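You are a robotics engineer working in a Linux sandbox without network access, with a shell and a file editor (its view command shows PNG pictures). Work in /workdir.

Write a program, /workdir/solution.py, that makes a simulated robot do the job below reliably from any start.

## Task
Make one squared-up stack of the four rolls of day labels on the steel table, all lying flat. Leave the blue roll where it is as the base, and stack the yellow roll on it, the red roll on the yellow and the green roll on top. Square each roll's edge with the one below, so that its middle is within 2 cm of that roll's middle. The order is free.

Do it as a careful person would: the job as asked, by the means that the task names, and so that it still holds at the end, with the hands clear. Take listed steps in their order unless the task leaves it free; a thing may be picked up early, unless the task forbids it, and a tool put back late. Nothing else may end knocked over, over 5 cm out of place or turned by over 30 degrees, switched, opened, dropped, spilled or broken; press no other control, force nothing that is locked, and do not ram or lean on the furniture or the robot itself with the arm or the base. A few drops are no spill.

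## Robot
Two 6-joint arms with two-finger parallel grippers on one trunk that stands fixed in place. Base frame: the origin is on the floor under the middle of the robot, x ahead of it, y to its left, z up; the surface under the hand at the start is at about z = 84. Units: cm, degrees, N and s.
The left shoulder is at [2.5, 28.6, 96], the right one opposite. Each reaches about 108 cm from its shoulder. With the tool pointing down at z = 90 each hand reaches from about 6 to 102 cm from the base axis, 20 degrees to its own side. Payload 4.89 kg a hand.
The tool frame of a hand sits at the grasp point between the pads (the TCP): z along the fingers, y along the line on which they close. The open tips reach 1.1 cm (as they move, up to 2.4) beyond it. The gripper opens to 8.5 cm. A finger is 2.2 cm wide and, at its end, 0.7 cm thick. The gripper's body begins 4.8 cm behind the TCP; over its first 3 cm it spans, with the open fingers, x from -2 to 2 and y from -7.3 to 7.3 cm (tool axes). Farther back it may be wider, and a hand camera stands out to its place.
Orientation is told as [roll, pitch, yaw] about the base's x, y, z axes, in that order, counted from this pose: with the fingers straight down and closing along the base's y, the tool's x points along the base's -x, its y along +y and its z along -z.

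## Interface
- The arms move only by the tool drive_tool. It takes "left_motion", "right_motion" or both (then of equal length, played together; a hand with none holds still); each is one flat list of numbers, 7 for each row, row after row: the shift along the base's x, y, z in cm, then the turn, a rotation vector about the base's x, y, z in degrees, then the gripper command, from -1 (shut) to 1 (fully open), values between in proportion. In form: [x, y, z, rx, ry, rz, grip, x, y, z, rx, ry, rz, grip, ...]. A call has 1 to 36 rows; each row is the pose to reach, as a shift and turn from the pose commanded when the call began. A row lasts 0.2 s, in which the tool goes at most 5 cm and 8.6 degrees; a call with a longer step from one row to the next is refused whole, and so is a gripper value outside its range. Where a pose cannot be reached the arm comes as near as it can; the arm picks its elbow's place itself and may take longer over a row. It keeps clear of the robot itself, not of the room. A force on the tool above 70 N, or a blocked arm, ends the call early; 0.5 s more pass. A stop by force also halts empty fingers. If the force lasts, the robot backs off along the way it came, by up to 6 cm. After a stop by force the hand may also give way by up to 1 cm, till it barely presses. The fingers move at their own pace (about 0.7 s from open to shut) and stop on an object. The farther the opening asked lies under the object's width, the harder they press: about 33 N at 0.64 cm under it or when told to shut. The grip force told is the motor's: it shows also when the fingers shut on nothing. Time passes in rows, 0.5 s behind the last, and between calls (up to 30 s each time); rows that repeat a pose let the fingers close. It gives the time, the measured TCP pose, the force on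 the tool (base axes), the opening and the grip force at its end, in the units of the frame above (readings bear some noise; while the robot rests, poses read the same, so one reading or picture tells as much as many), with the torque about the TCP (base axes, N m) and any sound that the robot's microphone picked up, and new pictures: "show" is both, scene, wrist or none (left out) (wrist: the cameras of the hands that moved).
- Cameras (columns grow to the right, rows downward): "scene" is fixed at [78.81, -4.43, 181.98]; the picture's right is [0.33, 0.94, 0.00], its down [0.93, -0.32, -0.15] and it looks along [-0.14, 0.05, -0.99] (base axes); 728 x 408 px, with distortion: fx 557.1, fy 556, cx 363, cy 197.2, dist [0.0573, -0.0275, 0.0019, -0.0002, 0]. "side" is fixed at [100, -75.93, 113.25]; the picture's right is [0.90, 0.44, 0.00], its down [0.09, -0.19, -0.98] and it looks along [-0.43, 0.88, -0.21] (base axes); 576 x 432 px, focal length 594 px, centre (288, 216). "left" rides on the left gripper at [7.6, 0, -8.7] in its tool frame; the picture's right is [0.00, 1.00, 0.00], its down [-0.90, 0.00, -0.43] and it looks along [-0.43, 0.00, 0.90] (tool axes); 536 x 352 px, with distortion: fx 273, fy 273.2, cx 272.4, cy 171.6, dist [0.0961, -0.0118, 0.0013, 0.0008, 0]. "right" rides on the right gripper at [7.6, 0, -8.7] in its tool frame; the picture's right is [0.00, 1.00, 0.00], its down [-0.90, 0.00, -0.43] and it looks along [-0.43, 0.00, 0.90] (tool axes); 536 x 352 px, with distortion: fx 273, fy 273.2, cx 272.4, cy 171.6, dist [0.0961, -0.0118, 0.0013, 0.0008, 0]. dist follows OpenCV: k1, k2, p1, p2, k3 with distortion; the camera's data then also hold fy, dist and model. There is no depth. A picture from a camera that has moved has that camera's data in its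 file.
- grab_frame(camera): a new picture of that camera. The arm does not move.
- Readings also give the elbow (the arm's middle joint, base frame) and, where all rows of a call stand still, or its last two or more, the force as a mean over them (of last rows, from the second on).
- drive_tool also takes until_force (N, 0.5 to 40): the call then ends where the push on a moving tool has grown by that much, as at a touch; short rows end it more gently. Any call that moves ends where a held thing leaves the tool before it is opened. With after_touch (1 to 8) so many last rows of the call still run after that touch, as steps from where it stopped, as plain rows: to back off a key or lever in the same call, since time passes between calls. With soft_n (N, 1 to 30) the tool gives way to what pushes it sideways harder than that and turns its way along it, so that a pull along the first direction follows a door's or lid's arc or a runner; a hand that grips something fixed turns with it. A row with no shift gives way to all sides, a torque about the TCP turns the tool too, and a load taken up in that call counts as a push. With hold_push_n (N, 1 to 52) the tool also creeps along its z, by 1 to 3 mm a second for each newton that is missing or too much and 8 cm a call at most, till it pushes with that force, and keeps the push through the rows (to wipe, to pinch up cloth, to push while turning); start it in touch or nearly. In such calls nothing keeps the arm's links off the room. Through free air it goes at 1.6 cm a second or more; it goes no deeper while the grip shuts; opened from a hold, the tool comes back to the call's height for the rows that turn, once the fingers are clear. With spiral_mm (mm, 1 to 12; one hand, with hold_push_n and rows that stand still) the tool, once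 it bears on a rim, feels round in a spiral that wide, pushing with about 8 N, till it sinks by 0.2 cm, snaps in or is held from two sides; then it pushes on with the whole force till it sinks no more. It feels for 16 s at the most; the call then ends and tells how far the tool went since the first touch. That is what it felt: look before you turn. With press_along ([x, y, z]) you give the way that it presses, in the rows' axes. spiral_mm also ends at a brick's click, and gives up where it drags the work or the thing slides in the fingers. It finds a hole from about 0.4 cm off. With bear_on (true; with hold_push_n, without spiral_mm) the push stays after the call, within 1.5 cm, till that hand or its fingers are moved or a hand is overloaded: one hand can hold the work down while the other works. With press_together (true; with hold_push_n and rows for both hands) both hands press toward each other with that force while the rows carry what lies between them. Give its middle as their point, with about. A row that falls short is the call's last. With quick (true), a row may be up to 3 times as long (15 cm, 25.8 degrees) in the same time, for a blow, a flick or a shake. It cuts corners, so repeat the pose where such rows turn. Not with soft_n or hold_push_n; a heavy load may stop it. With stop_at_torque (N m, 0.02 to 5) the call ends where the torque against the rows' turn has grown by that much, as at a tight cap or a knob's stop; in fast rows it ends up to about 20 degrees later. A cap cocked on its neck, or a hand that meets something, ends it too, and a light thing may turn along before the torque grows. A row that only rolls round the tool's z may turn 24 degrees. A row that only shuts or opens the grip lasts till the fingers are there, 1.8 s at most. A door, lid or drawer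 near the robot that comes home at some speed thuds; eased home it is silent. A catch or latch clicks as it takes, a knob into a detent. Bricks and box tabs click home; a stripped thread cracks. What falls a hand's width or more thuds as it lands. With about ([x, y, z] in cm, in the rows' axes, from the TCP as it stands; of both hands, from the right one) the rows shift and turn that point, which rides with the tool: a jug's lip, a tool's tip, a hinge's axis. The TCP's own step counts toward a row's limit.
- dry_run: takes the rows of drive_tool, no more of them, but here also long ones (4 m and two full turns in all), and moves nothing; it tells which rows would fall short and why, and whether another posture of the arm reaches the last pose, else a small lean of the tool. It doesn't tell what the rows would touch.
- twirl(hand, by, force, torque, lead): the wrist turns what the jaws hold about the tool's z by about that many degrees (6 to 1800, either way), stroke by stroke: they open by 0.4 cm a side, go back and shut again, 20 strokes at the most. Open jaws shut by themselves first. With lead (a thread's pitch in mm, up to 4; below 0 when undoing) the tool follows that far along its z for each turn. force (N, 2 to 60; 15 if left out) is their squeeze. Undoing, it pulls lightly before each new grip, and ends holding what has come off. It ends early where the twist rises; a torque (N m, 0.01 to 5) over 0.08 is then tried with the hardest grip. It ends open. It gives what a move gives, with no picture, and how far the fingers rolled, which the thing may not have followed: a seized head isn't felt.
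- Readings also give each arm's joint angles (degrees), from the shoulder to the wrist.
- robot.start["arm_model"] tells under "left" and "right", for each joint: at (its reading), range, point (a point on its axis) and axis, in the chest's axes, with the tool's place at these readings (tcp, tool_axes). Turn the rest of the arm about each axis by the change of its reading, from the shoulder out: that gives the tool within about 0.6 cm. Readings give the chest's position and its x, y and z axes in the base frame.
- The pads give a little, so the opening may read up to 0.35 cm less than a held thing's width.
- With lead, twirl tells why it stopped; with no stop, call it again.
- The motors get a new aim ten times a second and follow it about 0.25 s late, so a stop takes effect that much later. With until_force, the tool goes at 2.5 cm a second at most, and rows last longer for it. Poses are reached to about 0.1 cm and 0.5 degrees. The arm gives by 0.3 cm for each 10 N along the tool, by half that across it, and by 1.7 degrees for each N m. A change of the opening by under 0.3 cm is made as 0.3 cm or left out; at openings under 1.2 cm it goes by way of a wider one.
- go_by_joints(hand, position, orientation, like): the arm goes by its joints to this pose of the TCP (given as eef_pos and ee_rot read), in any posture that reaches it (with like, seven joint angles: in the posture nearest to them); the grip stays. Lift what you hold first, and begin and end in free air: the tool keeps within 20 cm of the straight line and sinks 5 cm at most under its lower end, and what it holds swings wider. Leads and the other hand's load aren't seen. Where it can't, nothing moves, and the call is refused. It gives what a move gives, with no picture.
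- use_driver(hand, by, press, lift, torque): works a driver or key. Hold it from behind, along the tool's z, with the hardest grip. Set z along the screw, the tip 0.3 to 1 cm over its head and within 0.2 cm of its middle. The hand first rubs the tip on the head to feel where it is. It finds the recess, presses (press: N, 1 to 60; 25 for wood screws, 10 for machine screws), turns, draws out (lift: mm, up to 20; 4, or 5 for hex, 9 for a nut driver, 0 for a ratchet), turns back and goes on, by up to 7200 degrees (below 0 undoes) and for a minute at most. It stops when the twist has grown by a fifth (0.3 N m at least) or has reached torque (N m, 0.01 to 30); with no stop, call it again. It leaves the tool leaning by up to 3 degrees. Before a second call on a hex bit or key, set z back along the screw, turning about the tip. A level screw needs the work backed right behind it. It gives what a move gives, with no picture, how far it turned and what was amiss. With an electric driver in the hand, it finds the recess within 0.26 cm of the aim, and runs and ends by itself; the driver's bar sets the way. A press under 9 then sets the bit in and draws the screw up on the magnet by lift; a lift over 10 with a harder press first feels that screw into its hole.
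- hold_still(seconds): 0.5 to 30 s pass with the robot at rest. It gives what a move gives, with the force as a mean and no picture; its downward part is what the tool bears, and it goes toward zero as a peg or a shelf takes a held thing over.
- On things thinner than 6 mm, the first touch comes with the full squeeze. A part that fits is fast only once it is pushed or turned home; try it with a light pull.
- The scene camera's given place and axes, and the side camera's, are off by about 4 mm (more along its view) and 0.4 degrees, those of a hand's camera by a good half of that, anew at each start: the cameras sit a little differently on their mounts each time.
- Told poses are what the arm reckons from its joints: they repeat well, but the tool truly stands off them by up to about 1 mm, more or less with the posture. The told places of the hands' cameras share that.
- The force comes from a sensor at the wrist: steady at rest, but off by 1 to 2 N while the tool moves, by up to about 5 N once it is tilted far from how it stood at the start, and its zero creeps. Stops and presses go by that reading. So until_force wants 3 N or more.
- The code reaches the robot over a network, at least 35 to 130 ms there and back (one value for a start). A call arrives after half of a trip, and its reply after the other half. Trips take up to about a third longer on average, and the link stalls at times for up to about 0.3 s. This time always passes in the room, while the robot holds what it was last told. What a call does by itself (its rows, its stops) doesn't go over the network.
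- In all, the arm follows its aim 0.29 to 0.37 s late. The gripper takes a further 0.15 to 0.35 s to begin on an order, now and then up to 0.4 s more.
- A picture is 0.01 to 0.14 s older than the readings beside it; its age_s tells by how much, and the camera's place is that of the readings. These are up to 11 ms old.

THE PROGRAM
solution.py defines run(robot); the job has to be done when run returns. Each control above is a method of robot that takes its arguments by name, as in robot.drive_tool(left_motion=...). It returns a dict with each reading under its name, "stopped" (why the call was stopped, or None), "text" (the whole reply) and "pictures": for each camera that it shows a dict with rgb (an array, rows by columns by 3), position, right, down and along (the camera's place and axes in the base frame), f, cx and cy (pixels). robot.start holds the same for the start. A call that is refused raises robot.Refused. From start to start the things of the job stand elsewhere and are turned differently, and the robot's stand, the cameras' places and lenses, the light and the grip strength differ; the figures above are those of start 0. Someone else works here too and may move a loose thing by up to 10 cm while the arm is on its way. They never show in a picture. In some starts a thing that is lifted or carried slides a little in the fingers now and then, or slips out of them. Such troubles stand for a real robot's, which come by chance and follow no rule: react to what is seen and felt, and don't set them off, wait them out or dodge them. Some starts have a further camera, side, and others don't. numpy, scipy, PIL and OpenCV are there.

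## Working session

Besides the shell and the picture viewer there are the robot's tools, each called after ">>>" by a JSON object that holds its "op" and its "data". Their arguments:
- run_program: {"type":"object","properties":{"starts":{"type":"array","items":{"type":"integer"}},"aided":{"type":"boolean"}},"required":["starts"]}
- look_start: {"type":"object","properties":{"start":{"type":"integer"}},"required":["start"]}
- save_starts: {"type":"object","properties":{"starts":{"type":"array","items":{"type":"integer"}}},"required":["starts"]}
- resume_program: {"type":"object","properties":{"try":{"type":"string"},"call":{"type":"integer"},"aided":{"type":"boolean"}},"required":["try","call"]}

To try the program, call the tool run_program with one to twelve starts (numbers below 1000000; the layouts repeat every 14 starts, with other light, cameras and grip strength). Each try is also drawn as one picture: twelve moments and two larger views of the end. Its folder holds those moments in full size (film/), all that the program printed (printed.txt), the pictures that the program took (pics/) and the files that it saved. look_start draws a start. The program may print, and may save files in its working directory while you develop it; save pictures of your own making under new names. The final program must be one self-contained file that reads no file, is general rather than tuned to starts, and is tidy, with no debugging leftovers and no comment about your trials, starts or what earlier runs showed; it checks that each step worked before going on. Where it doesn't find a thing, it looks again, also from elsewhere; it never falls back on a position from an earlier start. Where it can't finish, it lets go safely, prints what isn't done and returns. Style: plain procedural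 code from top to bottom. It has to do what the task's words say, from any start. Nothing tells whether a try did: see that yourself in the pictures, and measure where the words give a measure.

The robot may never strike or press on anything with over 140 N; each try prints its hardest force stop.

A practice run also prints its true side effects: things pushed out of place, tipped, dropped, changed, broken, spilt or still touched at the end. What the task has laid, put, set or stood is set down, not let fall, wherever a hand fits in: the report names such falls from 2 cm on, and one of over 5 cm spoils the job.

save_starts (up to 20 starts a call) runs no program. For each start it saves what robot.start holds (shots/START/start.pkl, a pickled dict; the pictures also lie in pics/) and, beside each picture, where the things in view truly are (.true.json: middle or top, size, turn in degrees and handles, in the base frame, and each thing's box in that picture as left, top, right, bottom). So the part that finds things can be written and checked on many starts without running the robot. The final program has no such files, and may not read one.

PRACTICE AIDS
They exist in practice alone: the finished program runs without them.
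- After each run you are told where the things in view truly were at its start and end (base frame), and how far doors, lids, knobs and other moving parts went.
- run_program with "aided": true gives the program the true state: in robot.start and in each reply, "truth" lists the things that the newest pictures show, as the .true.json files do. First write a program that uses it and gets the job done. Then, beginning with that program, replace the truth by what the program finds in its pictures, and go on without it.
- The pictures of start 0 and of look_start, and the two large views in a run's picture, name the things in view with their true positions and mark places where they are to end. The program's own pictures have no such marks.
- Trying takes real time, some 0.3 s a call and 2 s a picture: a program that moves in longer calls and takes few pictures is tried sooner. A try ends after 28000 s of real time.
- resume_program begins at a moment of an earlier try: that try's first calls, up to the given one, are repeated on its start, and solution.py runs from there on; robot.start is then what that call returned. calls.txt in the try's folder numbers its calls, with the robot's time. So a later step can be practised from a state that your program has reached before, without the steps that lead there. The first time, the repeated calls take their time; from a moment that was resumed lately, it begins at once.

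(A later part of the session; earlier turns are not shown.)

```bash
cd /workdir && cat core.py | sed -n 1,480p
```

```text
"""Stack the four rolls of day labels on the steel table: blue, yellow, red, green from below.

Units are cm, degrees and N, in the robot's base frame.
A pose is [x, y, z, heading, tilt]: the jaws close level, the hand camera stands out
toward the heading, and a positive tilt swings the fingers that way, raising the camera.
A roll is a dict with "top", the middle of its upper face, and "axis", that face's normal.
"""
import cv2
import numpy as np
from scipy.ndimage import gaussian_filter1d, maximum_filter
from scipy.optimize import least_squares
from scipy.spatial.transform import Rotation

ORDER = ("blue", "yellow", "red", "green")
HUES = {"red": (346, 14), "yellow": (35, 62), "green": (110, 170), "blue": (195, 250)}
ROLL_R, CORE_R, ROLL_H = 3.6, 1.27, 2.7
SQUARE = 1.3
HOVER = 4.0
GRID = 0.25
MAX_MOVES = 40
UP = np.array([0.0, 0.0, 1.0])

# The table's own frame starts at the corner of its two rims: a runs toward the
# backsplash, b toward the dishwasher. Furniture is given as boxes in that frame.
TABLE_Z, RIM_Z, RIM_R, DEPTH, LENGTH = 84.0, 86.4, 1.7, 59.0, 112.0
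FURNITURE = np.array([
    [[DEPTH, -300, 0], [300, 300, 300]],        # backsplash and wall
    [[-8, LENGTH, 0], [300, 300, 300]],         # dishwasher
    [[1, 106, 96], [48, LENGTH, 122]],          # its handle
    [[-300, LENGTH - 2, 0], [0, 300, 94]],      # sink table
    [[-300, LENGTH + 15, 0], [0, 300, 300]],    # tap and spray
    [[-300, -300, 0], [300, -25, 300]],         # wire rack
])

HANDS = ("left", "right")
SHOULDER = {"left": np.array([6.0, 42.0, 96.0]), "right": np.array([6.0, -42.0, 96.0])}
INSET = {"left": -13.4, "right": 13.4}
UPPER_ARM, FOREARM, WRIST, TOOL = 42.5, 39.2, 10.0, 24.2
CAMERA = np.array([7.6, 0.0, -8.7])
CAMERA_DIP = 25.6
OPEN, NARROW, SHUT = 1.0, -0.62, -1.0
TIP = 2.3
HEADINGS = np.arange(0.0, 360.0, 5.0)
TILTS = (0, -10, 10, -20, 20, 30, -30, 35, 40, 45, 50, 55, 60)

# The open hand as balls in the tool frame: x, y, z, radius.
HAND_BALLS = np.array(
    [[x, side * y, z, r] for side in (-1, 1) for x in (-0.55, 0.55)
     for y, z, r in ((4.6, 0.6, 0.6), (4.7, -0.7, 0.7), (4.8, -2.0, 0.8), (5.4, -3.5, 1.3), (5.9, -5.6, 1.7))]
    + [[0, -5.6, -8.2, 2.2], [0, 5.6, -8.2, 2.2], [0, 0, -7.3, 2.9], [0, 0, -12, 4.8], [0, 0, -17.5, 5.2],
       [8.3, 0, -10.2, 2.8], [-4.2, 0, -10.8, 3.0]])


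# ---------------------------------------------------------------- geometry

def unit(v):
    return v / np.linalg.norm(v, axis=-1, keepdims=True)


def level_way(degrees):
    turn = np.radians(degrees)
    return np.stack([np.cos(turn), np.sin(turn), np.zeros_like(turn)], axis=-1)


def spokes(axis, count=60):
    first = unit(np.cross(axis, [0.6, 0.8, 0.01]))
    turn = np.linspace(0, 2 * np.pi, count, endpoint=False)[:, None]
    return np.cos(turn) * first + np.sin(turn) * np.cross(axis, first)


def level_grid(low, high, z, step):
    x, y = np.meshgrid(np.arange(low[0], high[0], step), np.arange(low[1], high[1], step), indexing="ij")
    return np.dstack([x, y, np.full_like(x, z)])


def plane_grid(middle, axis, half):
    first, second = spokes(axis, 4)[:2]
    steps = np.arange(-half, half, GRID)
    return middle + steps[:, None, None] * first + steps[:, None] * second


def to_table(table, points):
    return (points - table["corner"]) @ table["axes"]


def from_table(table, points):
    return table["corner"] + points @ table["axes"].T


def table_grid(table, z):
    return from_table(table, level_grid((-3, -3), (DEPTH + 4, LENGTH + 4), z, GRID))


def inside_rims(table, points):
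    return to_table(table, points[..., :3])[..., :2].min(axis=-1)


def apart(a, b):
    return np.linalg.norm((a - b)[..., :2], axis=-1)


def is_flat(roll):
    return roll["axis"][2] > 0.99


def layer_of(top):
    return int(round((top[2] - TABLE_Z) / ROLL_H)) - 1


def layer_top(layer):
    return TABLE_Z + (layer + 1) * ROLL_H


# ---------------------------------------------------------------- seeing

def project(pic, points):
    d = points - pic["position"]
    depth = np.maximum(d @ pic["along"], 1e-3)
    x, y = d @ pic["right"] / depth, d @ pic["down"] / depth
    k1, k2, p1, p2, k3 = pic.get("dist", np.zeros(5))
    r = x * x + y * y
    gain = 1 + k1 * r + k2 * r ** 2 + k3 * r ** 3
    u = pic["cx"] + pic["f"] * (x * gain + 2 * p1 * x * y + p2 * (r + 2 * x * x))
    v = pic["cy"] + pic.get("fy", pic["f"]) * (y * gain + p1 * (r + 2 * y * y) + 2 * p2 * x * y)
    in_lens = r < 1.5 * (pic["cx"] ** 2 + pic["cy"] ** 2) / pic["f"] ** 2
    return np.where(in_lens, u, -9).astype(np.float32), np.where(in_lens, v, -9).astype(np.float32)


def sample(pic, points):
    """Colours that the picture shows at a 2-D array of points; NaN outside the picture."""
    u, v = project(pic, points)
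    rgb = cv2.remap(pic["rgb"].astype(np.float32), u, v, cv2.INTER_LINEAR)
    rows, cols = pic["rgb"].shape[:2]
    rgb[(u < 1) | (v < 1) | (u > cols - 2) | (v > rows - 2)] = np.nan
    return rgb


def find_table(views):
    """Fit the table's outline, two bright rims around a smooth top, to (camera, picture) pairs."""
    step, half = 0.5, 170.0
    grid = level_grid((-half, -half), (half, half), RIM_Z, step)
    edges = np.zeros(grid.shape, np.float32)
    for camera, pic in views:
        grey = cv2.GaussianBlur(sample(pic, grid).mean(axis=2), (0, 0), 0.6)
        if camera in HANDS:
            grey[project(pic, grid)[1] > 1.1 * pic["cy"]] = np.nan
        slope = np.dstack(np.gradient(np.log(grey + 30), step))
        slope /= np.sqrt(np.sum(slope ** 2, axis=2, keepdims=True) + 0.015)
        edges += np.nan_to_num(np.dstack([slope, np.sum(slope ** 2, axis=2) - 0.2])) * (0.5 if camera in HANDS else 1)

    def box(sums, a0, a1, b0, b1):
        i0, i1 = (slice(round((a - 60 + half) / step), round((a + 100 + half) / step)) for a in (a0, a1 + step))
        j0, j1 = (slice(round((b - 150 + half) / step), round((b + 50 + half) / step)) for b in (b0, b1 + step))
        return sums[i1, j1] - sums[i0, j1] - sums[i1, j0] + sums[i0, j0]

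    def fit(yaw):
        c, s = float(np.cos(np.radians(yaw))), float(np.sin(np.radians(yaw)))
        turn = np.array([[c, s, half / step * (1 - c - s)], [-s, c, half / step * (1 + s - c)]])
        gx, gy, rough = cv2.split(cv2.warpAffine(edges, turn, edges.shape[:2], flags=cv2.INTER_LINEAR | cv2.WARP_INVERSE_MAP))
        inward, along, rough = (cv2.integral(m, sdepth=cv2.CV_64F) for m in (c * gx + s * gy, c * gy - s * gx, rough))
        score = 0.15 * box(rough, 0, 55, 111, 114) - 0.12 * box(rough, 5, 56, 5, 106)
        for low, high, weight in ((-2, -1.5, 1), (1, 2, -0.8), (3, 4, 0.4)):
            score += weight * (box(inward, low, high, 3, 108) + box(along, 3, 58, low, high))
        i, j = np.unravel_index(score.argmax(), score.shape)
        axes = np.array([[c, -s, 0], [s, c, 0], [0, 0, 1]])
        return dict(score=score.max(), yaw=yaw, axes=axes, corner=axes @ [i * step - 60, j * step - 150, 0])

    coarse = max(map(fit, np.arange(-99, 100, 1.5)), key=lambda t: t["score"])
    return max(map(fit, coarse["yaw"] + np.arange(-1.5, 1.6, 0.25)), key=lambda t: t["score"])


def ring_candidates(pic, grid):
    """Points of a flat grid at which the picture looks like a roll's face, with or without its core, as (score, point)."""
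    white = cv2.GaussianBlur(sample(pic, grid).min(axis=2), (0, 0), 0.6)
    gx, gy = np.nan_to_num(np.gradient(np.log(white + 30), GRID))
    size = np.hypot(gx, gy) + 0.06
    gx, gy = gx / size, gy / size
    dx, dy = np.mgrid[-17:18, -17:18] * GRID
    radius, turn = np.hypot(dx, dy), np.arctan2(dy, dx)

    def band(r, width, image, weight):
        kernel = np.exp(-0.5 * ((radius - r) / width) ** 2)
        return cv2.filter2D(image.astype(np.float32), -1, (kernel * weight / kernel.sum()).astype(np.float32))

    core = band(CORE_R, 0.15, gx, np.cos(turn)) + band(CORE_R, 0.15, gy, np.sin(turn))
    edge = band(ROLL_R, 0.2, gx * gx - gy * gy, np.cos(2 * turn)) + band(ROLL_R, 0.2, 2 * gx * gy, np.sin(2 * turn))
    rough = gx * gx + gy * gy
    ring = np.where(core > 0.3, core + edge - 0.5 * band(2.4, 0.25, rough, 1), 0)
    score = np.maximum(ring, 1.3 * edge - 1.5 * band(1.5, 0.8, rough, 1))
    peaks = (score == maximum_filter(score, 13)) & (score > 0.35)
    return sorted(zip(score[peaks], grid[peaks]), key=lambda peak: -peak[0])[:8]


def ring_edges(pic, top, axis, reach):
    """Rays to the outer edge and the core's edge near a supposed roll, and the radius that each belongs to."""
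    out = spokes(axis)
    pixel = np.linalg.norm(top - pic["position"]) / pic["f"]
    step = 0.025
    steps = np.arange(-reach, reach + step / 2, step)
    rays, radii = [], []
    for radius, way in ((ROLL_R, 1), (CORE_R, -1)):
        profile = sample(pic, top + out[:, None] * (radius + way * steps)[:, None])
        face = sample(pic, top + out[:, None] * (radius - way * (reach + 0.15)))
        change = np.linalg.norm(profile - face, axis=2) if way > 0 else (face - profile).sum(axis=2) / np.sqrt(3)
        slope = np.nan_to_num(gaussian_filter1d(change, max(0.05, 0.5 * pixel) / step, order=1, mode="nearest"))
        best = slope.argmax(axis=1)
        sharp = (slope.max(axis=1) * max(0.1, pixel) / step > 5) & (best > 1) & (best < len(steps) - 2)
        rays.append((top + out * (radius + way * steps[best])[:, None])[sharp] - pic["position"])
        radii.append(np.full(sharp.sum(), radius))
    return np.vstack(rays), np.concatenate(radii)


def fit_ring(pic, top, axis=UP, free_height=False, free_lean=False):
    """Fit a roll's upper face to the picture from a first guess; None if no roll is there."""
    eye = pic["position"]
    slack = max(0.07, 0.6 * np.linalg.norm(top - eye) / pic["f"])
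    stiffness = np.array([0, 0, 0.02 if free_height else 50] + 2 * [0.3 if free_lean else 500])
    for reach in (0.9, 0.9, 0.6, 0.4, 0.4):
        rays, radii = ring_edges(pic, top, axis, reach)
        if len(radii) < 35:
            return None
        across = spokes(axis, 4)[:2]

        def misfit(change):
            middle, normal = top + change[:3], unit(axis + change[3:] @ across)
            hits = eye + rays * ((middle - eye) @ normal / (rays @ normal))[:, None]
            return np.append(np.linalg.norm(hits - middle, axis=1) - radii, stiffness * change)

        fit = least_squares(misfit, np.zeros(5), loss="cauchy", f_scale=slack * reach / 0.6, max_nfev=25, x_scale="jac")
        top, axis = top + fit.x[:3], unit(axis + fit.x[3:] @ across)
    on_edge = np.abs(fit.fun[:-5]) < 1.5 * slack
    outer, inner = on_edge[radii == ROLL_R].sum() / 60, on_edge[radii == CORE_R].sum() / 60
    shades = sample(pic, top + spokes(axis)[:, None] * np.array([0.5, 0.9, 2.0, 2.4, 2.8])[:, None])
    if outer < 0.35 or np.isnan(shades[:, :2]).all() or np.isnan(shades[:, 2:]).all():
        return None
    white = np.nanmedian(shades[:, 2:], axis=(0, 1))
    even = np.mean(np.linalg.norm(shades[:, 2:] - white, axis=2) < 0.15 * np.linalg.norm(white))
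    dark = np.nanmedian(shades[:, :2]) / white.mean()
    cored = dark < 0.9
    quality = outer + even + (inner if cored else 0.9 * outer)
    if not (outer > 0.35 and inner > 0.55 and quality > 1.9 if cored else outer > 0.55 and even > 0.7):
        return None
    return dict(top=top, axis=axis, white=white, cored=cored, quality=quality - 0.15 * free_lean)


def ring_near(pic, middle, axes, reach=8.0):
    """The best fit of a roll's face within reach of a point, trying these axes; None if there is none."""
    guesses = [(score, top, axis) for axis in axes if axis @ unit(pic["position"] - middle) > 0.15
               for score, top in ring_candidates(pic, plane_grid(middle, axis, reach + ROLL_R + 1))]
    guesses = sorted(guesses, key=lambda guess: -guess[0])[:5] + [(0, middle, axes[0])]
    fits = [fit_ring(pic, top, axis, free_height=True, free_lean=True) for _, top, axis in guesses]
    fits = [ring for ring in fits if ring and np.linalg.norm(ring["top"] - middle) < reach]
    return max(fits, key=lambda ring: ring["quality"], default=None)


def labels_at(pic, points, white):
    """For each colour in turn, which of these points show it."""
    balanced = np.nan_to_num(sample(pic, points) / white).astype(np.float32)
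    hue, rich, light = cv2.split(cv2.cvtColor(balanced, cv2.COLOR_RGB2HSV))
    vivid = (rich > 0.3) & (rich * light > 0.06)
    return np.array([vivid & ((hue - low) % 360 < (high - low) % 360) for low, high in map(HUES.get, ORDER)])


def near_wall(pic, roll, depths):
    """Offsets from a roll's top to points of its wall, at these depths, on the side that faces the camera."""
    out = spokes(roll["axis"], 72)
    facing = np.sum(unit(pic["position"] - roll["top"] - ROLL_R * out) * out, axis=1) > 0.15
    return (ROLL_R * out[facing, None] - np.array(depths)[:, None] * roll["axis"]).reshape(-1, 3)


def label_colour(pic, ring):
    wall = near_wall(pic, ring, np.linspace(0.5, ROLL_H - 0.4, 7))
    if len(wall) < 50:
        return None
    shares = labels_at(pic, ring["top"] + wall[None], ring["white"]).mean(axis=(1, 2))
    return ORDER[shares.argmax()] if shares.max() > 0.15 + 1.5 * np.sort(shares)[-2] else None


def roll_below(pic, upper, colours):
    """Which of these colours lies under a flat roll, and where, by its labels; None if they do not show well."""
    sight = pic["position"] - upper["top"]
    if layer_of(upper["top"]) < 1 or not is_flat(upper) or apart(sight, 0) - ROLL_R < 0.6 * (sight[2] + ROLL_H):
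        return None
    band, above = near_wall(pic, upper, np.linspace(0.4, ROLL_H - 0.4, 5)), near_wall(pic, upper, [-0.3, -0.7])
    shifts = level_grid((-4, -4), (4.1, 4.1), -ROLL_H, GRID).reshape(-1, 1, 3)
    hits, misses = (labels_at(pic, upper["top"] + shifts + wall, upper["white"]).mean(axis=2) for wall in (band, above))
    score = (hits - 0.5 * misses - 0.1 * apart(shifts[:, 0], 0)) * np.isin(ORDER, colours)[:, None]
    which, where = np.unravel_index(score.argmax(), score.shape)
    return dict(upper, top=upper["top"] + shifts[where, 0], colour=ORDER[which]) if score.max() > 0.45 else None


def label_patches(pic, table):
    """For each colour that shows over the table, the points that make up its largest patch."""
    grid = table_grid(table, TABLE_Z + ROLL_R)
    steel = sample(pic, grid).reshape(-1, 3)
    steel = steel[np.isfinite(steel[:, 0])]
    patches = {}
    if len(steel):
        for colour, shown in zip(ORDER, labels_at(pic, grid, 1.3 * np.median(steel, axis=0))):
            shown &= inside_rims(table, grid) > 1
            share = cv2.GaussianBlur(shown.astype(np.float32), (0, 0), 1.5 / GRID)
            if share.max() > 0.2:
                patches[colour] = grid[shown & (apart(grid, grid.reshape(-1, 3)[share.argmax()]) < 5.5)]
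    return patches


def roll_on_edge(patch):
    """The roll whose labels make this patch when it stands on edge and is seen from above; None for other shapes."""
    middle = patch.mean(axis=0)
    spreads, ways = np.linalg.eigh(np.cov(patch[:, :2].T))
    axis = np.append(ways[:, 0], 0) * np.sign(ways[:, 0] @ middle[:2])
    if len(patch) * GRID ** 2 < 6 or spreads[1] < 2 * spreads[0]:
        return None
    return dict(top=middle + ROLL_H / 2 * axis, axis=axis, distance=np.inf, guessed=True)


def best_rings(pic, fits):
    """Of the fits that could be a roll at rest, the best for each roll, with its colour if that shows."""
    rings = []
    for ring in filter(None, fits):
        lowest = ring["top"][2] - ROLL_H * ring["axis"][2] - ROLL_R * apart(ring["axis"], 0)
        distance = np.linalg.norm(ring["top"] - pic["position"])
        rests = TABLE_Z - 1.2 < lowest < layer_top(len(ORDER) - 2) + 1.2 and ring["axis"][2] > -0.3
        if rests and distance < 52 and (is_flat(ring) or ring["quality"] > 2.3):
            rings.append(dict(ring, colour=label_colour(pic, ring), distance=distance))
    kept = []
    for ring in sorted(rings, key=lambda r: -r["quality"] - 0.2 * bool(r["colour"])):
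        sight = unit(ring["top"] - pic["position"])
        if all(np.linalg.norm(np.cross(other["top"] - pic["position"], sight)) > 2.5 for other in kept):
            kept.append(ring)
    return kept


def rings_in(pic, table, layers, leaning):
    """The rolls whose faces show in a hand's picture: level ones in these layers, and those known to lean."""
    fits = [ring_near(pic, roll["top"], [roll["axis"]]) for roll in leaning]
    for layer in layers:
        for score, guess in ring_candidates(pic, table_grid(table, layer_top(layer))):
            level = fit_ring(pic, guess, free_height=True)
            fits.append(level)
            if score > 0.5 and (level is None or level["quality"] < 2.8):
                fits.append(fit_ring(pic, guess, free_height=True, free_lean=True))
    return best_rings(pic, fits)


def leaning_ring(pic, patch):
    """A roll that leans or stands on edge at a patch of colour, as a list of one or none."""
    axes = [UP * np.cos(lean) + way * np.sin(lean)
            for lean in np.radians([30, 50, 70, 90]) for way in level_way(np.arange(0.0, 360, 20))]
    return [ring for ring in best_rings(pic, [ring_near(pic, patch.mean(axis=0), axes)]) if ring["colour"]]


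# ---------------------------------------------------------------- the arms and the room

def tool_axes(poses):
    way, tilt = level_way(poses[..., 3]), np.radians(poses[..., 4:])
    x, z = way * np.cos(tilt) + UP * np.sin(tilt), way * np.sin(tilt) - UP * np.cos(tilt)
    return np.stack([x, np.cross(z, x), z], axis=-1)


def make_poses(points, heading, tilt):
    columns = np.broadcast_arrays(points[..., 0], points[..., 1], points[..., 2], heading, tilt)
    return np.stack(columns, axis=-1).astype(float)


def shifted(poses, shift):
    return make_poses(poses[..., :3] + shift, poses[..., 3], poses[..., 4])


def bearing(hand, points):
    """The direction of the arm's plane when its wrist is over these points."""
    d = points[..., :3] - SHOULDER[hand]
    aside = np.arcsin(INSET[hand] / np.maximum(np.hypot(d[..., 0], d[..., 1]), 14))
    return np.degrees(np.arctan2(d[..., 1], d[..., 0]) - aside)


def unwound(hand, poses):
    """The same poses, with headings counted so that no turn between them crosses the wrist's stop."""
    plane = bearing(hand, poses)
    return make_poses(poses, plane + (poses[..., 3] - plane) % 360, poses[..., 4])


def arm_shape(hand, poses):
    """For each pose: the arm as balls (middles, radii), and how many cm it has to spare at its limits."""
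    axes = tool_axes(poses)
    hand_end = poses[:, :3] - TOOL * axes[..., 2]
    sideways = level_way(bearing(hand, hand_end) + 90)
    link = unit(np.cross(axes[..., 2], sideways))
    wrist = hand_end - WRIST * link
    forearm_end = wrist - INSET[hand] * sideways
    span = np.linalg.norm(forearm_end - SHOULDER[hand], axis=1)
    way = unit(forearm_end - SHOULDER[hand])
    foot = (span ** 2 + UPPER_ARM ** 2 - FOREARM ** 2) / (2 * span)
    rise = np.sqrt(np.maximum(UPPER_ARM ** 2 - foot ** 2, 0))
    elbow = SHOULDER[hand] + foot[:, None] * way + rise[:, None] * np.cross(way, sideways)
    twist = np.degrees(np.arccos(np.clip(-np.sum(axes[..., 0] * link, axis=1), -1, 1)))
    swing = np.degrees(np.arcsin(np.abs(np.sum(axes[..., 2] * sideways, axis=1))))
    ahead = np.sum((forearm_end - SHOULDER[hand]) * np.cross(sideways, UP), axis=1)
    spare = np.min([UPPER_ARM + FOREARM - span, span - 20, ahead - 8, (173 - twist) / 2, (62 - swing) / 2], axis=0)
    joints = [hand_end, wrist, forearm_end] + [elbow + k * (forearm_end - elbow) for k in (0, 0.25, 0.5, 0.75)]
    joints += [SHOULDER[hand] + k * (elbow - SHOULDER[hand]) + INSET[hand] * sideways for k in (0, 0.25, 0.5, 0.75, 1)]
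    middles = np.concatenate([poses[:, None, :3] + HAND_BALLS[:, :3] @ axes.transpose(0, 2, 1), np.stack(joints, axis=1)], axis=1)
    return middles, np.append(HAND_BALLS[:, 3], np.full(len(joints), 8.0)), spare


def room_gap(job, middles, radii, skip=()):
    """The least gap between each set of balls and the rims, the furniture and the rolls."""
    points = to_table(job["table"], middles)
    a, b, z = np.moveaxis(points, -1, 0)
    gaps = [np.sqrt(a ** 2 + (b - b.clip(0, LENGTH)) ** 2 + (z - RIM_Z) ** 2) - RIM_R,
            np.sqrt(b ** 2 + (a - a.clip(0, DEPTH)) ** 2 + (z - RIM_Z) ** 2) - RIM_R,
            np.where(radii > 2, z - TABLE_Z, np.inf)]
    gaps += [np.linalg.norm(points - points.clip(low, high), axis=-1) for low, high in FURNITURE]
    for colour, roll in job["rolls"].items():
        if colour not in skip:
            offset = middles - roll["top"]
            over = offset @ roll["axis"]
            beside = np.linalg.norm(np.cross(offset, roll["axis"]), axis=-1) - ROLL_R
            gaps.append(np.hypot(beside.clip(0), np.maximum(over, -ROLL_H - over).clip(0)))
    return np.min(np.min(gaps, axis=0) - radii, axis=-1)


def margins(job, hand, poses, other_pose, skip=(), grip=None):
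    """For each pose: the gap to the room and the other arm, and the reach to spare."""
    middles, radii, spare = arm_shape(hand, poses)
    gap = room_gap(job, middles, radii, skip)
    if grip:
        load = grip["top"] - ROLL_H / 2 * grip["axis"] + 2.3 * spokes(grip["axis"], 10)
        load = poses[:, None, :3] + load @ tool_axes(poses).transpose(0, 2, 1)
        gap = np.minimum(gap, room_gap(job, load, np.full(10, 1.5), skip))
    others, other_radii, _ = arm_shape(other_hand(hand), other_pose[None])
    big = radii > 2
    between = np.linalg.norm(middles[:, big, None] - others[0, big], axis=-1) - radii[big, None] - other_radii[big]
    return np.minimum(gap, between.min(axis=(1, 2)) - 1), spare


def pose_costs(job, hand, stages, skip=()):
    """How awkward each alternative is, given its pose at every stage; infinite where it cannot be done."""
    gap, spare = np.min([margins(job, hand, poses, job["rest"][other_hand(hand)], skip) for poses in stages], axis=0)
    twist = np.abs(stages[0][:, 3] - bearing(hand, stages[0]) - 180)
    cost = 2 * (2.5 - gap).clip(0) ** 2 + 0.3 * (4 - spare).clip(0) ** 2 + twist / 180
    return np.where((gap > 0.1) & (spare > 0.9), cost, np.inf)


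def other_hand(hand):
    return HANDS[1 - HANDS.index(hand)]


def read_axes(job, hand):
    return Rotation.from_euler("xyz", job["now"][hand + "_ee_rot"], degrees=True).as_matrix() @ np.diag([-1.0, 1.0, -1.0])


def pose_of(job, hand):
    axes = read_axes(job, hand)
    heading = np.degrees(np.arctan2(axes[0, 1], -axes[1, 1]))
    tilt = np.degrees(np.arctan2(axes[2, 0], -axes[2, 2]))
    return unwound(hand, np.array([*job["now"][hand + "_eef_pos"], heading, tilt]))


def step_count(start, end, cm, degrees):
    change = end - start
    return int(np.ceil(max(np.linalg.norm(change[:3]) / cm, np.linalg.norm(change[3:]) / degrees, 1)))


def find_route(job, hand, goal):
    """Waypoints from the hand's pose to the goal: straight, over the top, or by a place near the shoulder."""
    start = pose_of(job, hand)
    high = max(start[2], goal[2])
    routes = [[goal]]
    for z in (high, high + 4, high + 10):
        up, down = shifted(start, (z - start[2]) * UP), shifted(goal, (z - goal[2]) * UP)
        routes += [[up, goal], [down, goal], [up, down, goal]]
    for z in (high, high + 4, high + 10):
        for radius in (65, 52, 78, 40):
            for share in (0.5, 0, 1):
                plane = (1 - share) * bearing(hand, start) + share * bearing(hand, goal)
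                hub = SHOULDER[hand] + radius * level_way(plane) + INSET[hand] * level_way(plane + 90)
                hub[2] = z
                turn = [make_poses(hub, end[3] - bearing(hand, end) + plane, end[4]) for end in (start, goal)]
                routes += [turn + [goal], [shifted(start, 4 * UP)] + turn + [goal]]
```

```bash
cd /workdir && cat core.py | sed -n 480,1000p
```

```text
                routes += [turn + [goal], [shifted(start, 4 * UP)] + turn + [goal]]
    if job["grip"]:
        routes.sort(key=lambda route: inside_rims(job["table"], np.array([start] + route)[:-1]).min() < min(5, inside_rims(job["table"], start)))
    other = pose_of(job, other_hand(hand))
    end_gap, end_spare = margins(job, hand, np.array([start, goal]), other, grip=job["grip"])
    for route in routes:
        legs = zip([start] + route, route)
        path = np.vstack([np.linspace(a, b, step_count(a, b, 1.0, 3.0) + 1) for a, b in legs])
        gap, spare = margins(job, hand, path, other, grip=job["grip"])
        from_ends = np.linalg.norm(path[:, None] - [start, goal], axis=2)
        wanted = np.minimum(2.5, np.min(end_gap - 0.2 + 0.1 * from_ends, axis=1))
        if np.all(gap > wanted) and spare.min() > min(0.9, end_spare[0] - 0.2):
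            return route
    return None


# ---------------------------------------------------------------- moving

def drive(job, hand, poses, **options):
    """One drive_tool call through these poses; False if it was stopped."""
    shifts = poses[:, :3] - job["now"][hand + "_eef_pos"]
    turns = Rotation.from_matrix(tool_axes(poses) @ read_axes(job, hand).T).as_rotvec(degrees=True)
    rows = np.column_stack([shifts, turns, np.full(len(poses), job["jaws"][hand])])
    try:
        job["now"] = job["robot"].drive_tool(**{hand + "_motion": rows.round(3).ravel().tolist()}, **options)
    except job["robot"].Refused as refusal:
        print(f"A move of the {hand} hand was refused: {refusal}")
        return False
    return not job["now"]["stopped"]


def glide(job, hand, goal, **options):
    """Go straight to a pose, easing in and out; False if the hand did not get there."""
    start = pose_of(job, hand)
    pieces = np.linspace(start, goal, step_count(start, goal, 80, 150) + 1)
    for a, b in zip(pieces, pieces[1:]):
        eased = (1 - np.cos(np.linspace(0, np.pi, step_count(a, b, 2.5, 4.6) + 3)[1:, None])) / 2
        if not drive(job, hand, a + eased * (b - a), **options):
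            return False
    miss = pose_of(job, hand) - goal
    return np.linalg.norm(miss[:3]) < 0.6 and np.linalg.norm(miss[3:]) < 3


def travel(job, hand, goal):
    route = find_route(job, hand, goal)
    return route is not None and all(glide(job, hand, pose) for pose in route)


def set_jaws(job, hand, command):
    job["jaws"][hand] = command
    drive(job, hand, np.tile(pose_of(job, hand), (3, 1)))


def rest_pose(job, hand):
    """A pose near the arm's own shoulder, off the table and clear of the furniture."""
    planes = np.arange(-30, 61, 10) * np.sign(SHOULDER[hand][1])
    points = SHOULDER[hand] + 32 * level_way(planes) + INSET[hand] * level_way(planes + 90) + 12 * UP
    poses = make_poses(points, planes + 180, 0)
    middles, radii, _ = arm_shape(hand, poses)
    off_table = -to_table(job["table"], points)[:, 0]
    return poses[np.argmax(room_gap(job, middles, radii).clip(max=10) + 0.5 * off_table.clip(max=15) - 0.03 * np.abs(planes))]


def park(job, hand):
    return np.abs(pose_of(job, hand) - job["rest"][hand]).max() < 2 or travel(job, hand, job["rest"][hand])


# ---------------------------------------------------------------- keeping track of the rolls

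def grab(job, camera):
    job["picture"] = job["robot"].grab_frame(camera=camera)["pictures"][camera]
    return job["picture"]


def column_of(job, top):
    return [colour for colour, roll in job["rolls"].items() if apart(roll["top"], top) < 2]


def lying_on(job, colour):
    """The rolls that lie or lean on this one, the highest first."""
    rolls = job["rolls"]
    middles = {c: roll["top"] - ROLL_H / 2 * roll["axis"] for c, roll in rolls.items()}
    over = [c for c in rolls if middles[c][2] > middles[colour][2] + 0.7 and apart(middles[c], middles[colour]) < 6.8]
    return sorted(over, key=lambda c: -middles[c][2])


def stack_height(job):
    """How many rolls, from the blue one up, lie flat and square in their places."""
    rolls = job["rolls"]
    for layer, colour in enumerate(ORDER):
        if colour not in rolls or layer_of(rolls[colour]["top"]) != layer or not is_flat(rolls[colour]):
            return layer
        if layer and apart(rolls[colour]["top"], rolls[ORDER[layer - 1]]["top"]) > SQUARE:
            return layer
    return len(ORDER)


def note_rings(job, rings):
    """Enter the rings of the newest picture, and the rolls under them; return the colours accounted for."""
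    rolls, seen = job["rolls"], set()
    free = [colour for colour in ORDER if not (job["grip"] and colour == job["grip"]["colour"])]
    for ring in rings:
        off = {colour: np.linalg.norm(roll["top"] - ring["top"]) for colour, roll in rolls.items()}
        nearby = sorted((colour for colour in off if off[colour] < 2), key=off.get)
        colour = ring["colour"] or (nearby[0] if nearby else None)
        if colour not in free or colour in seen:
            continue
        if is_flat(ring) and abs(ring["top"][2] - layer_top(layer_of(ring["top"]))) < 0.6:
            ring["top"][2], ring["axis"] = layer_top(layer_of(ring["top"])), UP
        if colour not in nearby or ring["distance"] < max(36, rolls[colour]["distance"]):
            rolls[colour] = ring
        seen.add(colour)
        while lower := roll_below(job["picture"], ring, [c for c in free if c not in seen]):
            ring = rolls[lower["colour"]] = lower
            seen.add(lower["colour"])
        seen.update(c for c in column_of(job, ring["top"]) if layer_of(rolls[c]["top"]) < layer_of(ring["top"]))
    return seen


def look(job, hand):
    """Note the rolls that this hand's camera shows now, and return their colours."""
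    highest = max([layer_of(roll["top"]) for roll in job["rolls"].values()], default=0)
    leaning = [roll for roll in job["rolls"].values() if not is_flat(roll)]
    rings = rings_in(grab(job, hand), job["table"], range(min(highest + 2, len(ORDER))), leaning)
    if job["grip"]:
        rings = [ring for ring in rings if np.linalg.norm(ring["top"] - pose_of(job, hand)[:3]) > 3]
    return note_rings(job, rings)


def inspect(job, spot):
    """Look at a spot on the slant, so that the labels show, from a side not lately used; return the colours seen."""
    headings, slants = (g.ravel() for g in np.meshgrid(np.arange(0, 360, 10), (40, 50, 58)))
    eyes = spot + 32 * (level_way(headings) * np.sin(np.radians(slants))[:, None] + UP * np.cos(np.radians(slants))[:, None])
    poses = make_poses(eyes, headings, CAMERA_DIP - slants)
    poses = shifted(poses, -tool_axes(poses) @ CAMERA)
    behind_rim = inside_rims(job["table"], spot + (eyes - spot) * 5 / (eyes - spot)[:, 2:]) < 5
    used = sum(apart(eyes, eye) < 24 for place, eye in job["views"] if apart(place, spot) < 5)
    poor_view = np.abs(slants - 54) / 8 + 2 * behind_rim + 5 * used + 3 * (poses[:, 2] < layer_top(len(ORDER)))
    choices = []
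    for hand in HANDS:
        options = unwound(hand, poses)
        way = np.linalg.norm((options - pose_of(job, hand)) * [1, 1, 1, 0.2, 0.2], axis=1)
        costs = pose_costs(job, hand, [options]) + way / 60 + poor_view
        choices += [(cost, hand, pose) for cost, pose in zip(costs, options) if np.isfinite(cost)]
    for _, hand, pose in sorted(choices, key=lambda choice: choice[0])[:12:3]:
        if park(job, other_hand(hand)) and travel(job, hand, pose):
            seen = look(job, hand)
            job["views"].append((spot, job["picture"]["position"]))
            for colour, patch in label_patches(job["picture"], job["table"]).items():
                if colour not in seen:
                    seen |= note_rings(job, leaning_ring(job["picture"], patch))
            return seen
    return set()


def survey(job):
    """Find all rolls afresh: where the scene camera hints at one, where they were last, then all over the table."""
    for hand in HANDS:
        park(job, hand)
    pic = grab(job, "scene")
    rings = [fit_ring(pic, guess) for _, guess in ring_candidates(pic, table_grid(job["table"], layer_top(0)))]
    spots = [ring["top"] for ring in sorted(filter(None, rings), key=lambda ring: -ring["quality"])]
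    patches = label_patches(pic, job["table"])
    spots += [patch.mean(axis=0) for patch in patches.values()] + [roll["top"] for roll in job["rolls"].values()]
    sweep = [from_table(job["table"], np.array([a, b, layer_top(0)])) for b in (14, 42, 70, 96) for a in (14, 44)]
    seen, job["views"] = set(), []
    for search in (2 * spots, sweep + spots + sweep):
        for spot in search:
            if len(seen) < len(ORDER) and not any(apart(job["rolls"][colour]["top"], spot) < 3 for colour in seen):
                seen |= inspect(job, spot)
        for colour, patch in patches.items():
            if colour not in seen and roll_on_edge(patch):
                job["rolls"][colour] = roll_on_edge(patch)
                seen.add(colour)
    job["rolls"] = {colour: roll for colour, roll in job["rolls"].items() if colour in seen}


def stack_is_sound(job):
    """Look at the finished stack from two sides."""
    job["views"] = []
    return all(ORDER[-1] in inspect(job, job["rolls"][ORDER[-1]]["top"]) and stack_height(job) == len(ORDER) for _ in range(2))


# ---------------------------------------------------------------- choosing grasps

def planned_grip(tilt):
    """A roll in the tool frame when it is taken at this tilt with the fingertips just above its underside."""
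    sin, cos = np.sin(np.radians(tilt)), np.cos(np.radians(tilt))
    axis = np.array([sin, 0, -cos])
    return dict(axis=axis, top=axis * (ROLL_H - 0.45 - 1.65 * cos - 1.1 * abs(sin)))


def holding_poses(hand, grip, top, axis, headings):
    """Poses at which a roll held with this grip lies at top, with this axis."""
    tilt = np.arctan2(grip["axis"][0], -grip["axis"][2]) + np.arctan2(-level_way(headings) @ axis, axis[2])
    poses = make_poses(top, headings, np.degrees(tilt))
    return unwound(hand, shifted(poses, -tool_axes(poses) @ grip["top"]))


def backed_off(poses, distance):
    return shifted(poses, distance * unit(UP - tool_axes(poses)[..., 2]))


def peering_poses(poses, spot, side):
    """Poses above and beside these: the camera sees the spot, and a roll that slipped would fall clear of it."""
    poses = shifted(poses, HOVER * UP)
    axes = tool_axes(poses)
    eye, sight = poses[..., :3] + axes @ CAMERA, axes @ [-0.3, 0, 1]
    return shifted(poses, spot - eye - sight * (spot - eye)[..., 2:] / sight[..., 2:] + 8 * side * axes[..., 1])


def picking_costs(job, hand, grip, colour):
    roll = job["rolls"][colour]
    headings = HEADINGS
    if not is_flat(roll):
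        headings = np.degrees(np.arctan2(roll["axis"][1], roll["axis"][0])) + np.array([-8, 0, 8, 172, 180, 188])
    poses = holding_poses(hand, grip, roll["top"], roll["axis"], headings)
    stages = [poses, backed_off(poses, 4), backed_off(poses, 10), shifted(poses, HOVER * UP)]
    costs = pose_costs(job, hand, stages, column_of(job, roll["top"]))
    for place, heading in job["failed"]:
        costs += 5 * (apart(place, roll["top"]) < 3) * (np.abs((headings - heading + 90) % 180 - 90) < 15)
    return costs, poses


def placing_costs(job, hand, grip, spot, colour):
    """Costs, poses and peering poses for setting a roll on a spot, for each heading and either side."""
    poses = holding_poses(hand, grip, spot + ROLL_H * UP, UP, np.tile(HEADINGS, 2))
    peering = peering_poses(poses, spot, np.repeat([[-1], [1]], len(HEADINGS), axis=0))
    stages = [poses, shifted(poses, HOVER * UP), peering, backed_off(poses, 10)]
    over_rim = 0.4 * (6 - inside_rims(job["table"], peering)).clip(0)
    return pose_costs(job, hand, stages, column_of(job, spot) + [colour]) + over_rim, poses, peering


def plan_move(job, colour, spot):
    """The least awkward way to take a roll and set it on a spot: cost, hand, grip, heading."""
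    best = (np.inf, None, None, None)
    for hand in HANDS:
        for tilt in TILTS:
            grip = planned_grip(tilt)
            picking, picks = picking_costs(job, hand, grip, colour)
            if picking.min() + abs(tilt) / 20 < best[0]:
                placing, places, _ = placing_costs(job, hand, grip, spot, colour)
                costs = picking + np.min(placing + np.abs(picks[:, 3:4] - places[:, 3]) / 180, axis=1) + abs(tilt) / 20
                best = min(best, (costs.min(), hand, grip, picks[costs.argmin(), 3]), key=lambda plan: plan[0])
    return best


def free_spots(job, colour):
    """Bare places on the table, those that both arms reach most easily first."""
    spots = from_table(job["table"], level_grid((12, 12), (DEPTH - 14, LENGTH - 20), TABLE_Z, 5.0)).reshape(-1, 3)
    for other, roll in job["rolls"].items():
        spots = spots[apart(spots, roll["top"]) > (6 if other == colour else 16)]
    strain = np.max([np.abs(apart(spots, SHOULDER[hand]) - 60) for hand in HANDS], axis=0)
    return spots[np.argsort(strain)]


# ---------------------------------------------------------------- handling a roll

def holds_roll(job, hand):
    return abs(job["now"][hand + "_gripper_width"] - 2 * ROLL_R) < 0.7


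def pick_up(job, hand, colour, grip, heading):
    """Close in on a roll, looking twice on the way, and grip it; False if it is not in the fingers."""
    def grasp():
        return holding_poses(hand, grip, job["rolls"][colour]["top"], job["rolls"][colour]["axis"], np.array(heading))

    job["failed"].append((job["rolls"][colour]["top"], heading))
    for move, distance in ((travel, 10), (glide, 4)):
        planned = grasp()
        if not move(job, hand, backed_off(planned, distance)):
            return False
        ready = colour in look(job, hand) and not lying_on(job, colour) and ORDER.index(colour) >= stack_height(job)
        if not ready or np.linalg.norm(grasp()[:3] - planned[:3]) > 1.5 or abs(grasp()[4] - planned[4]) > 12:
            print(f"The {colour} roll is not as it was last seen.")
            glide(job, hand, backed_off(planned, 10))
            return False
    if glide(job, hand, backed_off(grasp(), 3.5)) and glide(job, hand, grasp(), until_force=5):
        set_jaws(job, hand, SHUT)
        if holds_roll(job, hand):
            job["grip"] = dict(grip, colour=colour)
            job["failed"].pop()
            del job["rolls"][colour]
            return True
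        set_jaws(job, hand, OPEN)
    print(f"The fingers did not get round the {colour} roll.")
    glide(job, hand, backed_off(grasp(), 10))
    return False


def measure_grip(job, hand):
    """Find in the newest picture how the held roll sits in the fingers."""
    grip, axes, tcp = job["grip"], read_axes(job, hand), pose_of(job, hand)[:3]
    pitched = [Rotation.from_rotvec([0, pitch, 0], degrees=True).apply(grip["axis"]) for pitch in (0, -12, 12)]
    ring = ring_near(job["picture"], tcp + axes @ grip["top"], [axes @ axis for axis in pitched], reach=3.5)
    if ring:
        grip["top"], axis = (ring["top"] - tcp) @ axes, ring["axis"] @ axes
        if axis @ grip["axis"] < np.cos(np.radians(3)):
            grip["axis"] = unit(axis * [1, 0, 1])


def lower_and_release(job, hand, pose):
    """Lower the held roll onto its place by touch and let go; False if it met something else or nothing."""
    above = shifted(pose, 2.5 * UP)
    if not (glide(job, hand, above) and holds_roll(job, hand)):
        return False
    if glide(job, hand, shifted(pose, 0.7 * UP), until_force=4) and holds_roll(job, hand):
        drive(job, hand, shifted(pose, np.arange(0.6, -1.2, -0.1)[:, None] * UP), until_force=3.5)
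    if not holds_roll(job, hand):
        return False
    if not job["now"]["stopped"] or pose_of(job, hand)[2] > pose[2] + 1.2:
        glide(job, hand, above)
        return False
    set_jaws(job, hand, OPEN)
    grip, job["grip"] = job["grip"], None
    job["rolls"][grip["colour"]] = dict(top=pose[:3] + tool_axes(pose) @ grip["top"], axis=UP, distance=np.inf)
    glide(job, hand, backed_off(pose, 10))
    return True


def peer_at(job, hand, pose, base):
    """Look past the held roll from a pose, if need be also from higher up; False if the roll named base is not seen."""
    for rise in (0, 6):
        if holds_roll(job, hand) and travel(job, hand, shifted(pose, rise * UP)) and holds_roll(job, hand):
            seen = look(job, hand)
            measure_grip(job, hand)
            if base is None or base in seen:
                return True
    return False


def put_down(job, hand, spot, base=None):
    """Set the held roll on the roll named base, or else on the bare table at spot."""
    for _ in range(4):
        costs, poses, peering = placing_costs(job, hand, job["grip"], spot, job["grip"]["colour"])
        here = pose_of(job, hand)
        best = np.argmin(costs + np.abs(poses[:, 3] - here[3]) / 180 + apart(peering, here) / 8)
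        pose = poses[best]
        if not np.isfinite(costs[best]) or not peer_at(job, hand, peering[best], base):
            return False
        if base:
            spot = job["rolls"][base]["top"]
            if ORDER[stack_height(job) - 1] != base or lying_on(job, base):
                return False
        elif any(apart(roll["top"], spot) < 11 for roll in job["rolls"].values()):
            return False
        final = holding_poses(hand, job["grip"], spot + ROLL_H * UP, UP, np.array(pose[3]))
        if np.linalg.norm(final[:3] - pose[:3]) < 2 and abs(final[4] - pose[4]) < 8 and lower_and_release(job, hand, final):
            return True
    return False


def let_go(job, hand):
    """Empty the hand where it is; what is still in it is first lowered until it rests on something."""
    set_jaws(job, hand, SHUT)
    pose = pose_of(job, hand)
    if job["now"][hand + "_gripper_width"] > 1:
        glide(job, hand, shifted(pose, (TABLE_Z + 2 - pose[2]) * UP), until_force=4)
    else:
        print(f"The {job['grip']['colour']} roll slipped out of the fingers.")
    set_jaws(job, hand, OPEN)
    job["grip"] = None
    glide(job, hand, shifted(pose_of(job, hand), 5 * UP))


def drag_clear(job, colour):
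    """Press the fingertips on a roll that cannot be gripped and draw it toward open table; one on edge tips over."""
    roll = job["rolls"][colour]
    axis = roll["axis"]
    crown = roll["top"] - ROLL_H / 2 * axis + UP / max(2 * axis[2] / ROLL_H, apart(axis, 0) / ROLL_R)
    pulls = 7 * level_way(HEADINGS)
    room = [apart(crown + pulls, other["top"]) - ROLL_R for other in job["rolls"].values() if other is not roll]
    room = np.min(room + [inside_rims(job["table"], crown + pulls)], axis=0).clip(max=7)
    grips_well = (0.5 - axis[2]) * np.abs(pulls @ axis) - 0.1 * pulls @ axis * (-1 if job.get("flip") else 1) * (9 if job.get("flip") else 1)
    pull = pulls[np.argmax(2 * room + 2 * grips_well - 0.2 * apart(crown + pulls, free_spots(job, colour)[0]))]
    choices = []
    for hand in HANDS:
        for tilt in TILTS:
            poses = make_poses(crown, HEADINGS, tilt)
            poses = unwound(hand, shifted(poses, -TIP * tool_axes(poses)[..., 2]))
            stages = [shifted(poses, shift + rise * UP) for shift in (0, pull) for rise in (0, HOVER)]
            costs = pose_costs(job, hand, stages, [colour]) + abs(tilt) / 10
            choices.append((costs.min(), hand, poses[costs.argmin()]))
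    cost, hand, pose = min(choices, key=lambda choice: choice[0])
    if not (np.isfinite(cost) and park(job, other_hand(hand)) and travel(job, hand, shifted(pose, HOVER * UP))):
        print(f"No hand reaches the {colour} roll.")
        return
    set_jaws(job, hand, NARROW)
    glide(job, hand, shifted(pose, -1.5 * UP), until_force=4)
    if job["now"]["stopped"]:
        path = shifted(pose_of(job, hand), np.linspace(-0.4, 1, 20).clip(0)[:, None] * pull)
        drive(job, hand, path, hold_push_n=8, press_along=[0, 0, -1])
    here = pose_of(job, hand)
    glide(job, hand, shifted(here, (pose[2] + HOVER - here[2]) * UP))
    set_jaws(job, hand, OPEN)


def move_roll(job, colour, base):
    """Bring a roll onto the roll named base; with none, or if one grasp cannot do it, to a bare spot.

    False if the roll is not seen afterwards."""
    spot = job["rolls"][base]["top"] if base else None
    plan = plan_move(job, colour, spot) if base else (np.inf,)
    if plan[0] > 12:
        for free in free_spots(job, colour)[:12:4]:
            detour = plan_move(job, colour, free)
            if detour[0] + 4 < plan[0]:
                plan, spot, base = detour, free, None
                break
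    if plan[0] > 28 or job["rolls"][colour].get("guessed"):
        job["dead_ends"] += 1
        drag_clear(job, colour)
        return False
    _, hand, grip, heading = plan
    if not (park(job, other_hand(hand)) and pick_up(job, hand, colour, grip, heading)):
        return colour in inspect(job, job["rolls"][colour]["top"])
    glide(job, hand, shifted(pose_of(job, hand), HOVER * UP))
    if put_down(job, hand, spot, base):
        return colour in look(job, hand)
    if not any(holds_roll(job, hand) and put_down(job, hand, free) for free in free_spots(job, colour)[::5]):
        let_go(job, hand)
    return False


def run(robot):
    job = dict(robot=robot, now=robot.start, rolls={}, grip=None, failed=[], views=[], dead_ends=0, jaws=dict.fromkeys(HANDS, OPEN))
    views = [(camera, pic) for camera, pic in robot.start["pictures"].items() if camera != "side"]
    job["table"] = find_table(views)
    job["rest"] = {hand: rest_pose(job, hand) for hand in HANDS}
    if all([park(job, hand) for hand in HANDS]):
        job["table"] = find_table(views + [("scene", grab(job, "scene"))])
    survey(job)

    done = False
    for _ in range(MAX_MOVES):
        height = stack_height(job)
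        if height == len(ORDER):
            done = stack_is_sound(job)
            if done:
                break
            went_well = stack_height(job) < len(ORDER)
        elif height == 0 or ORDER[height] not in job["rolls"]:
            job["dead_ends"] += 2
            went_well = False
        else:
            colour, base = ORDER[height], ORDER[height - 1]
            in_the_way = lying_on(job, colour) + [c for c in lying_on(job, base) if c != colour]
            went_well = move_roll(job, in_the_way[0], None) if in_the_way else move_roll(job, colour, base)
        if job["dead_ends"] > 5:
            break
        if not went_well:
            survey(job)

    for hand in HANDS:
        if not park(job, hand):
            print(f"The {hand} hand could not go back to its resting place.")
    if done:
        print("The four rolls are stacked.")
    else:
        print("Not done: these rolls are not seen to be in their places:", ", ".join(ORDER[min(stack_height(job), 3):]))
```

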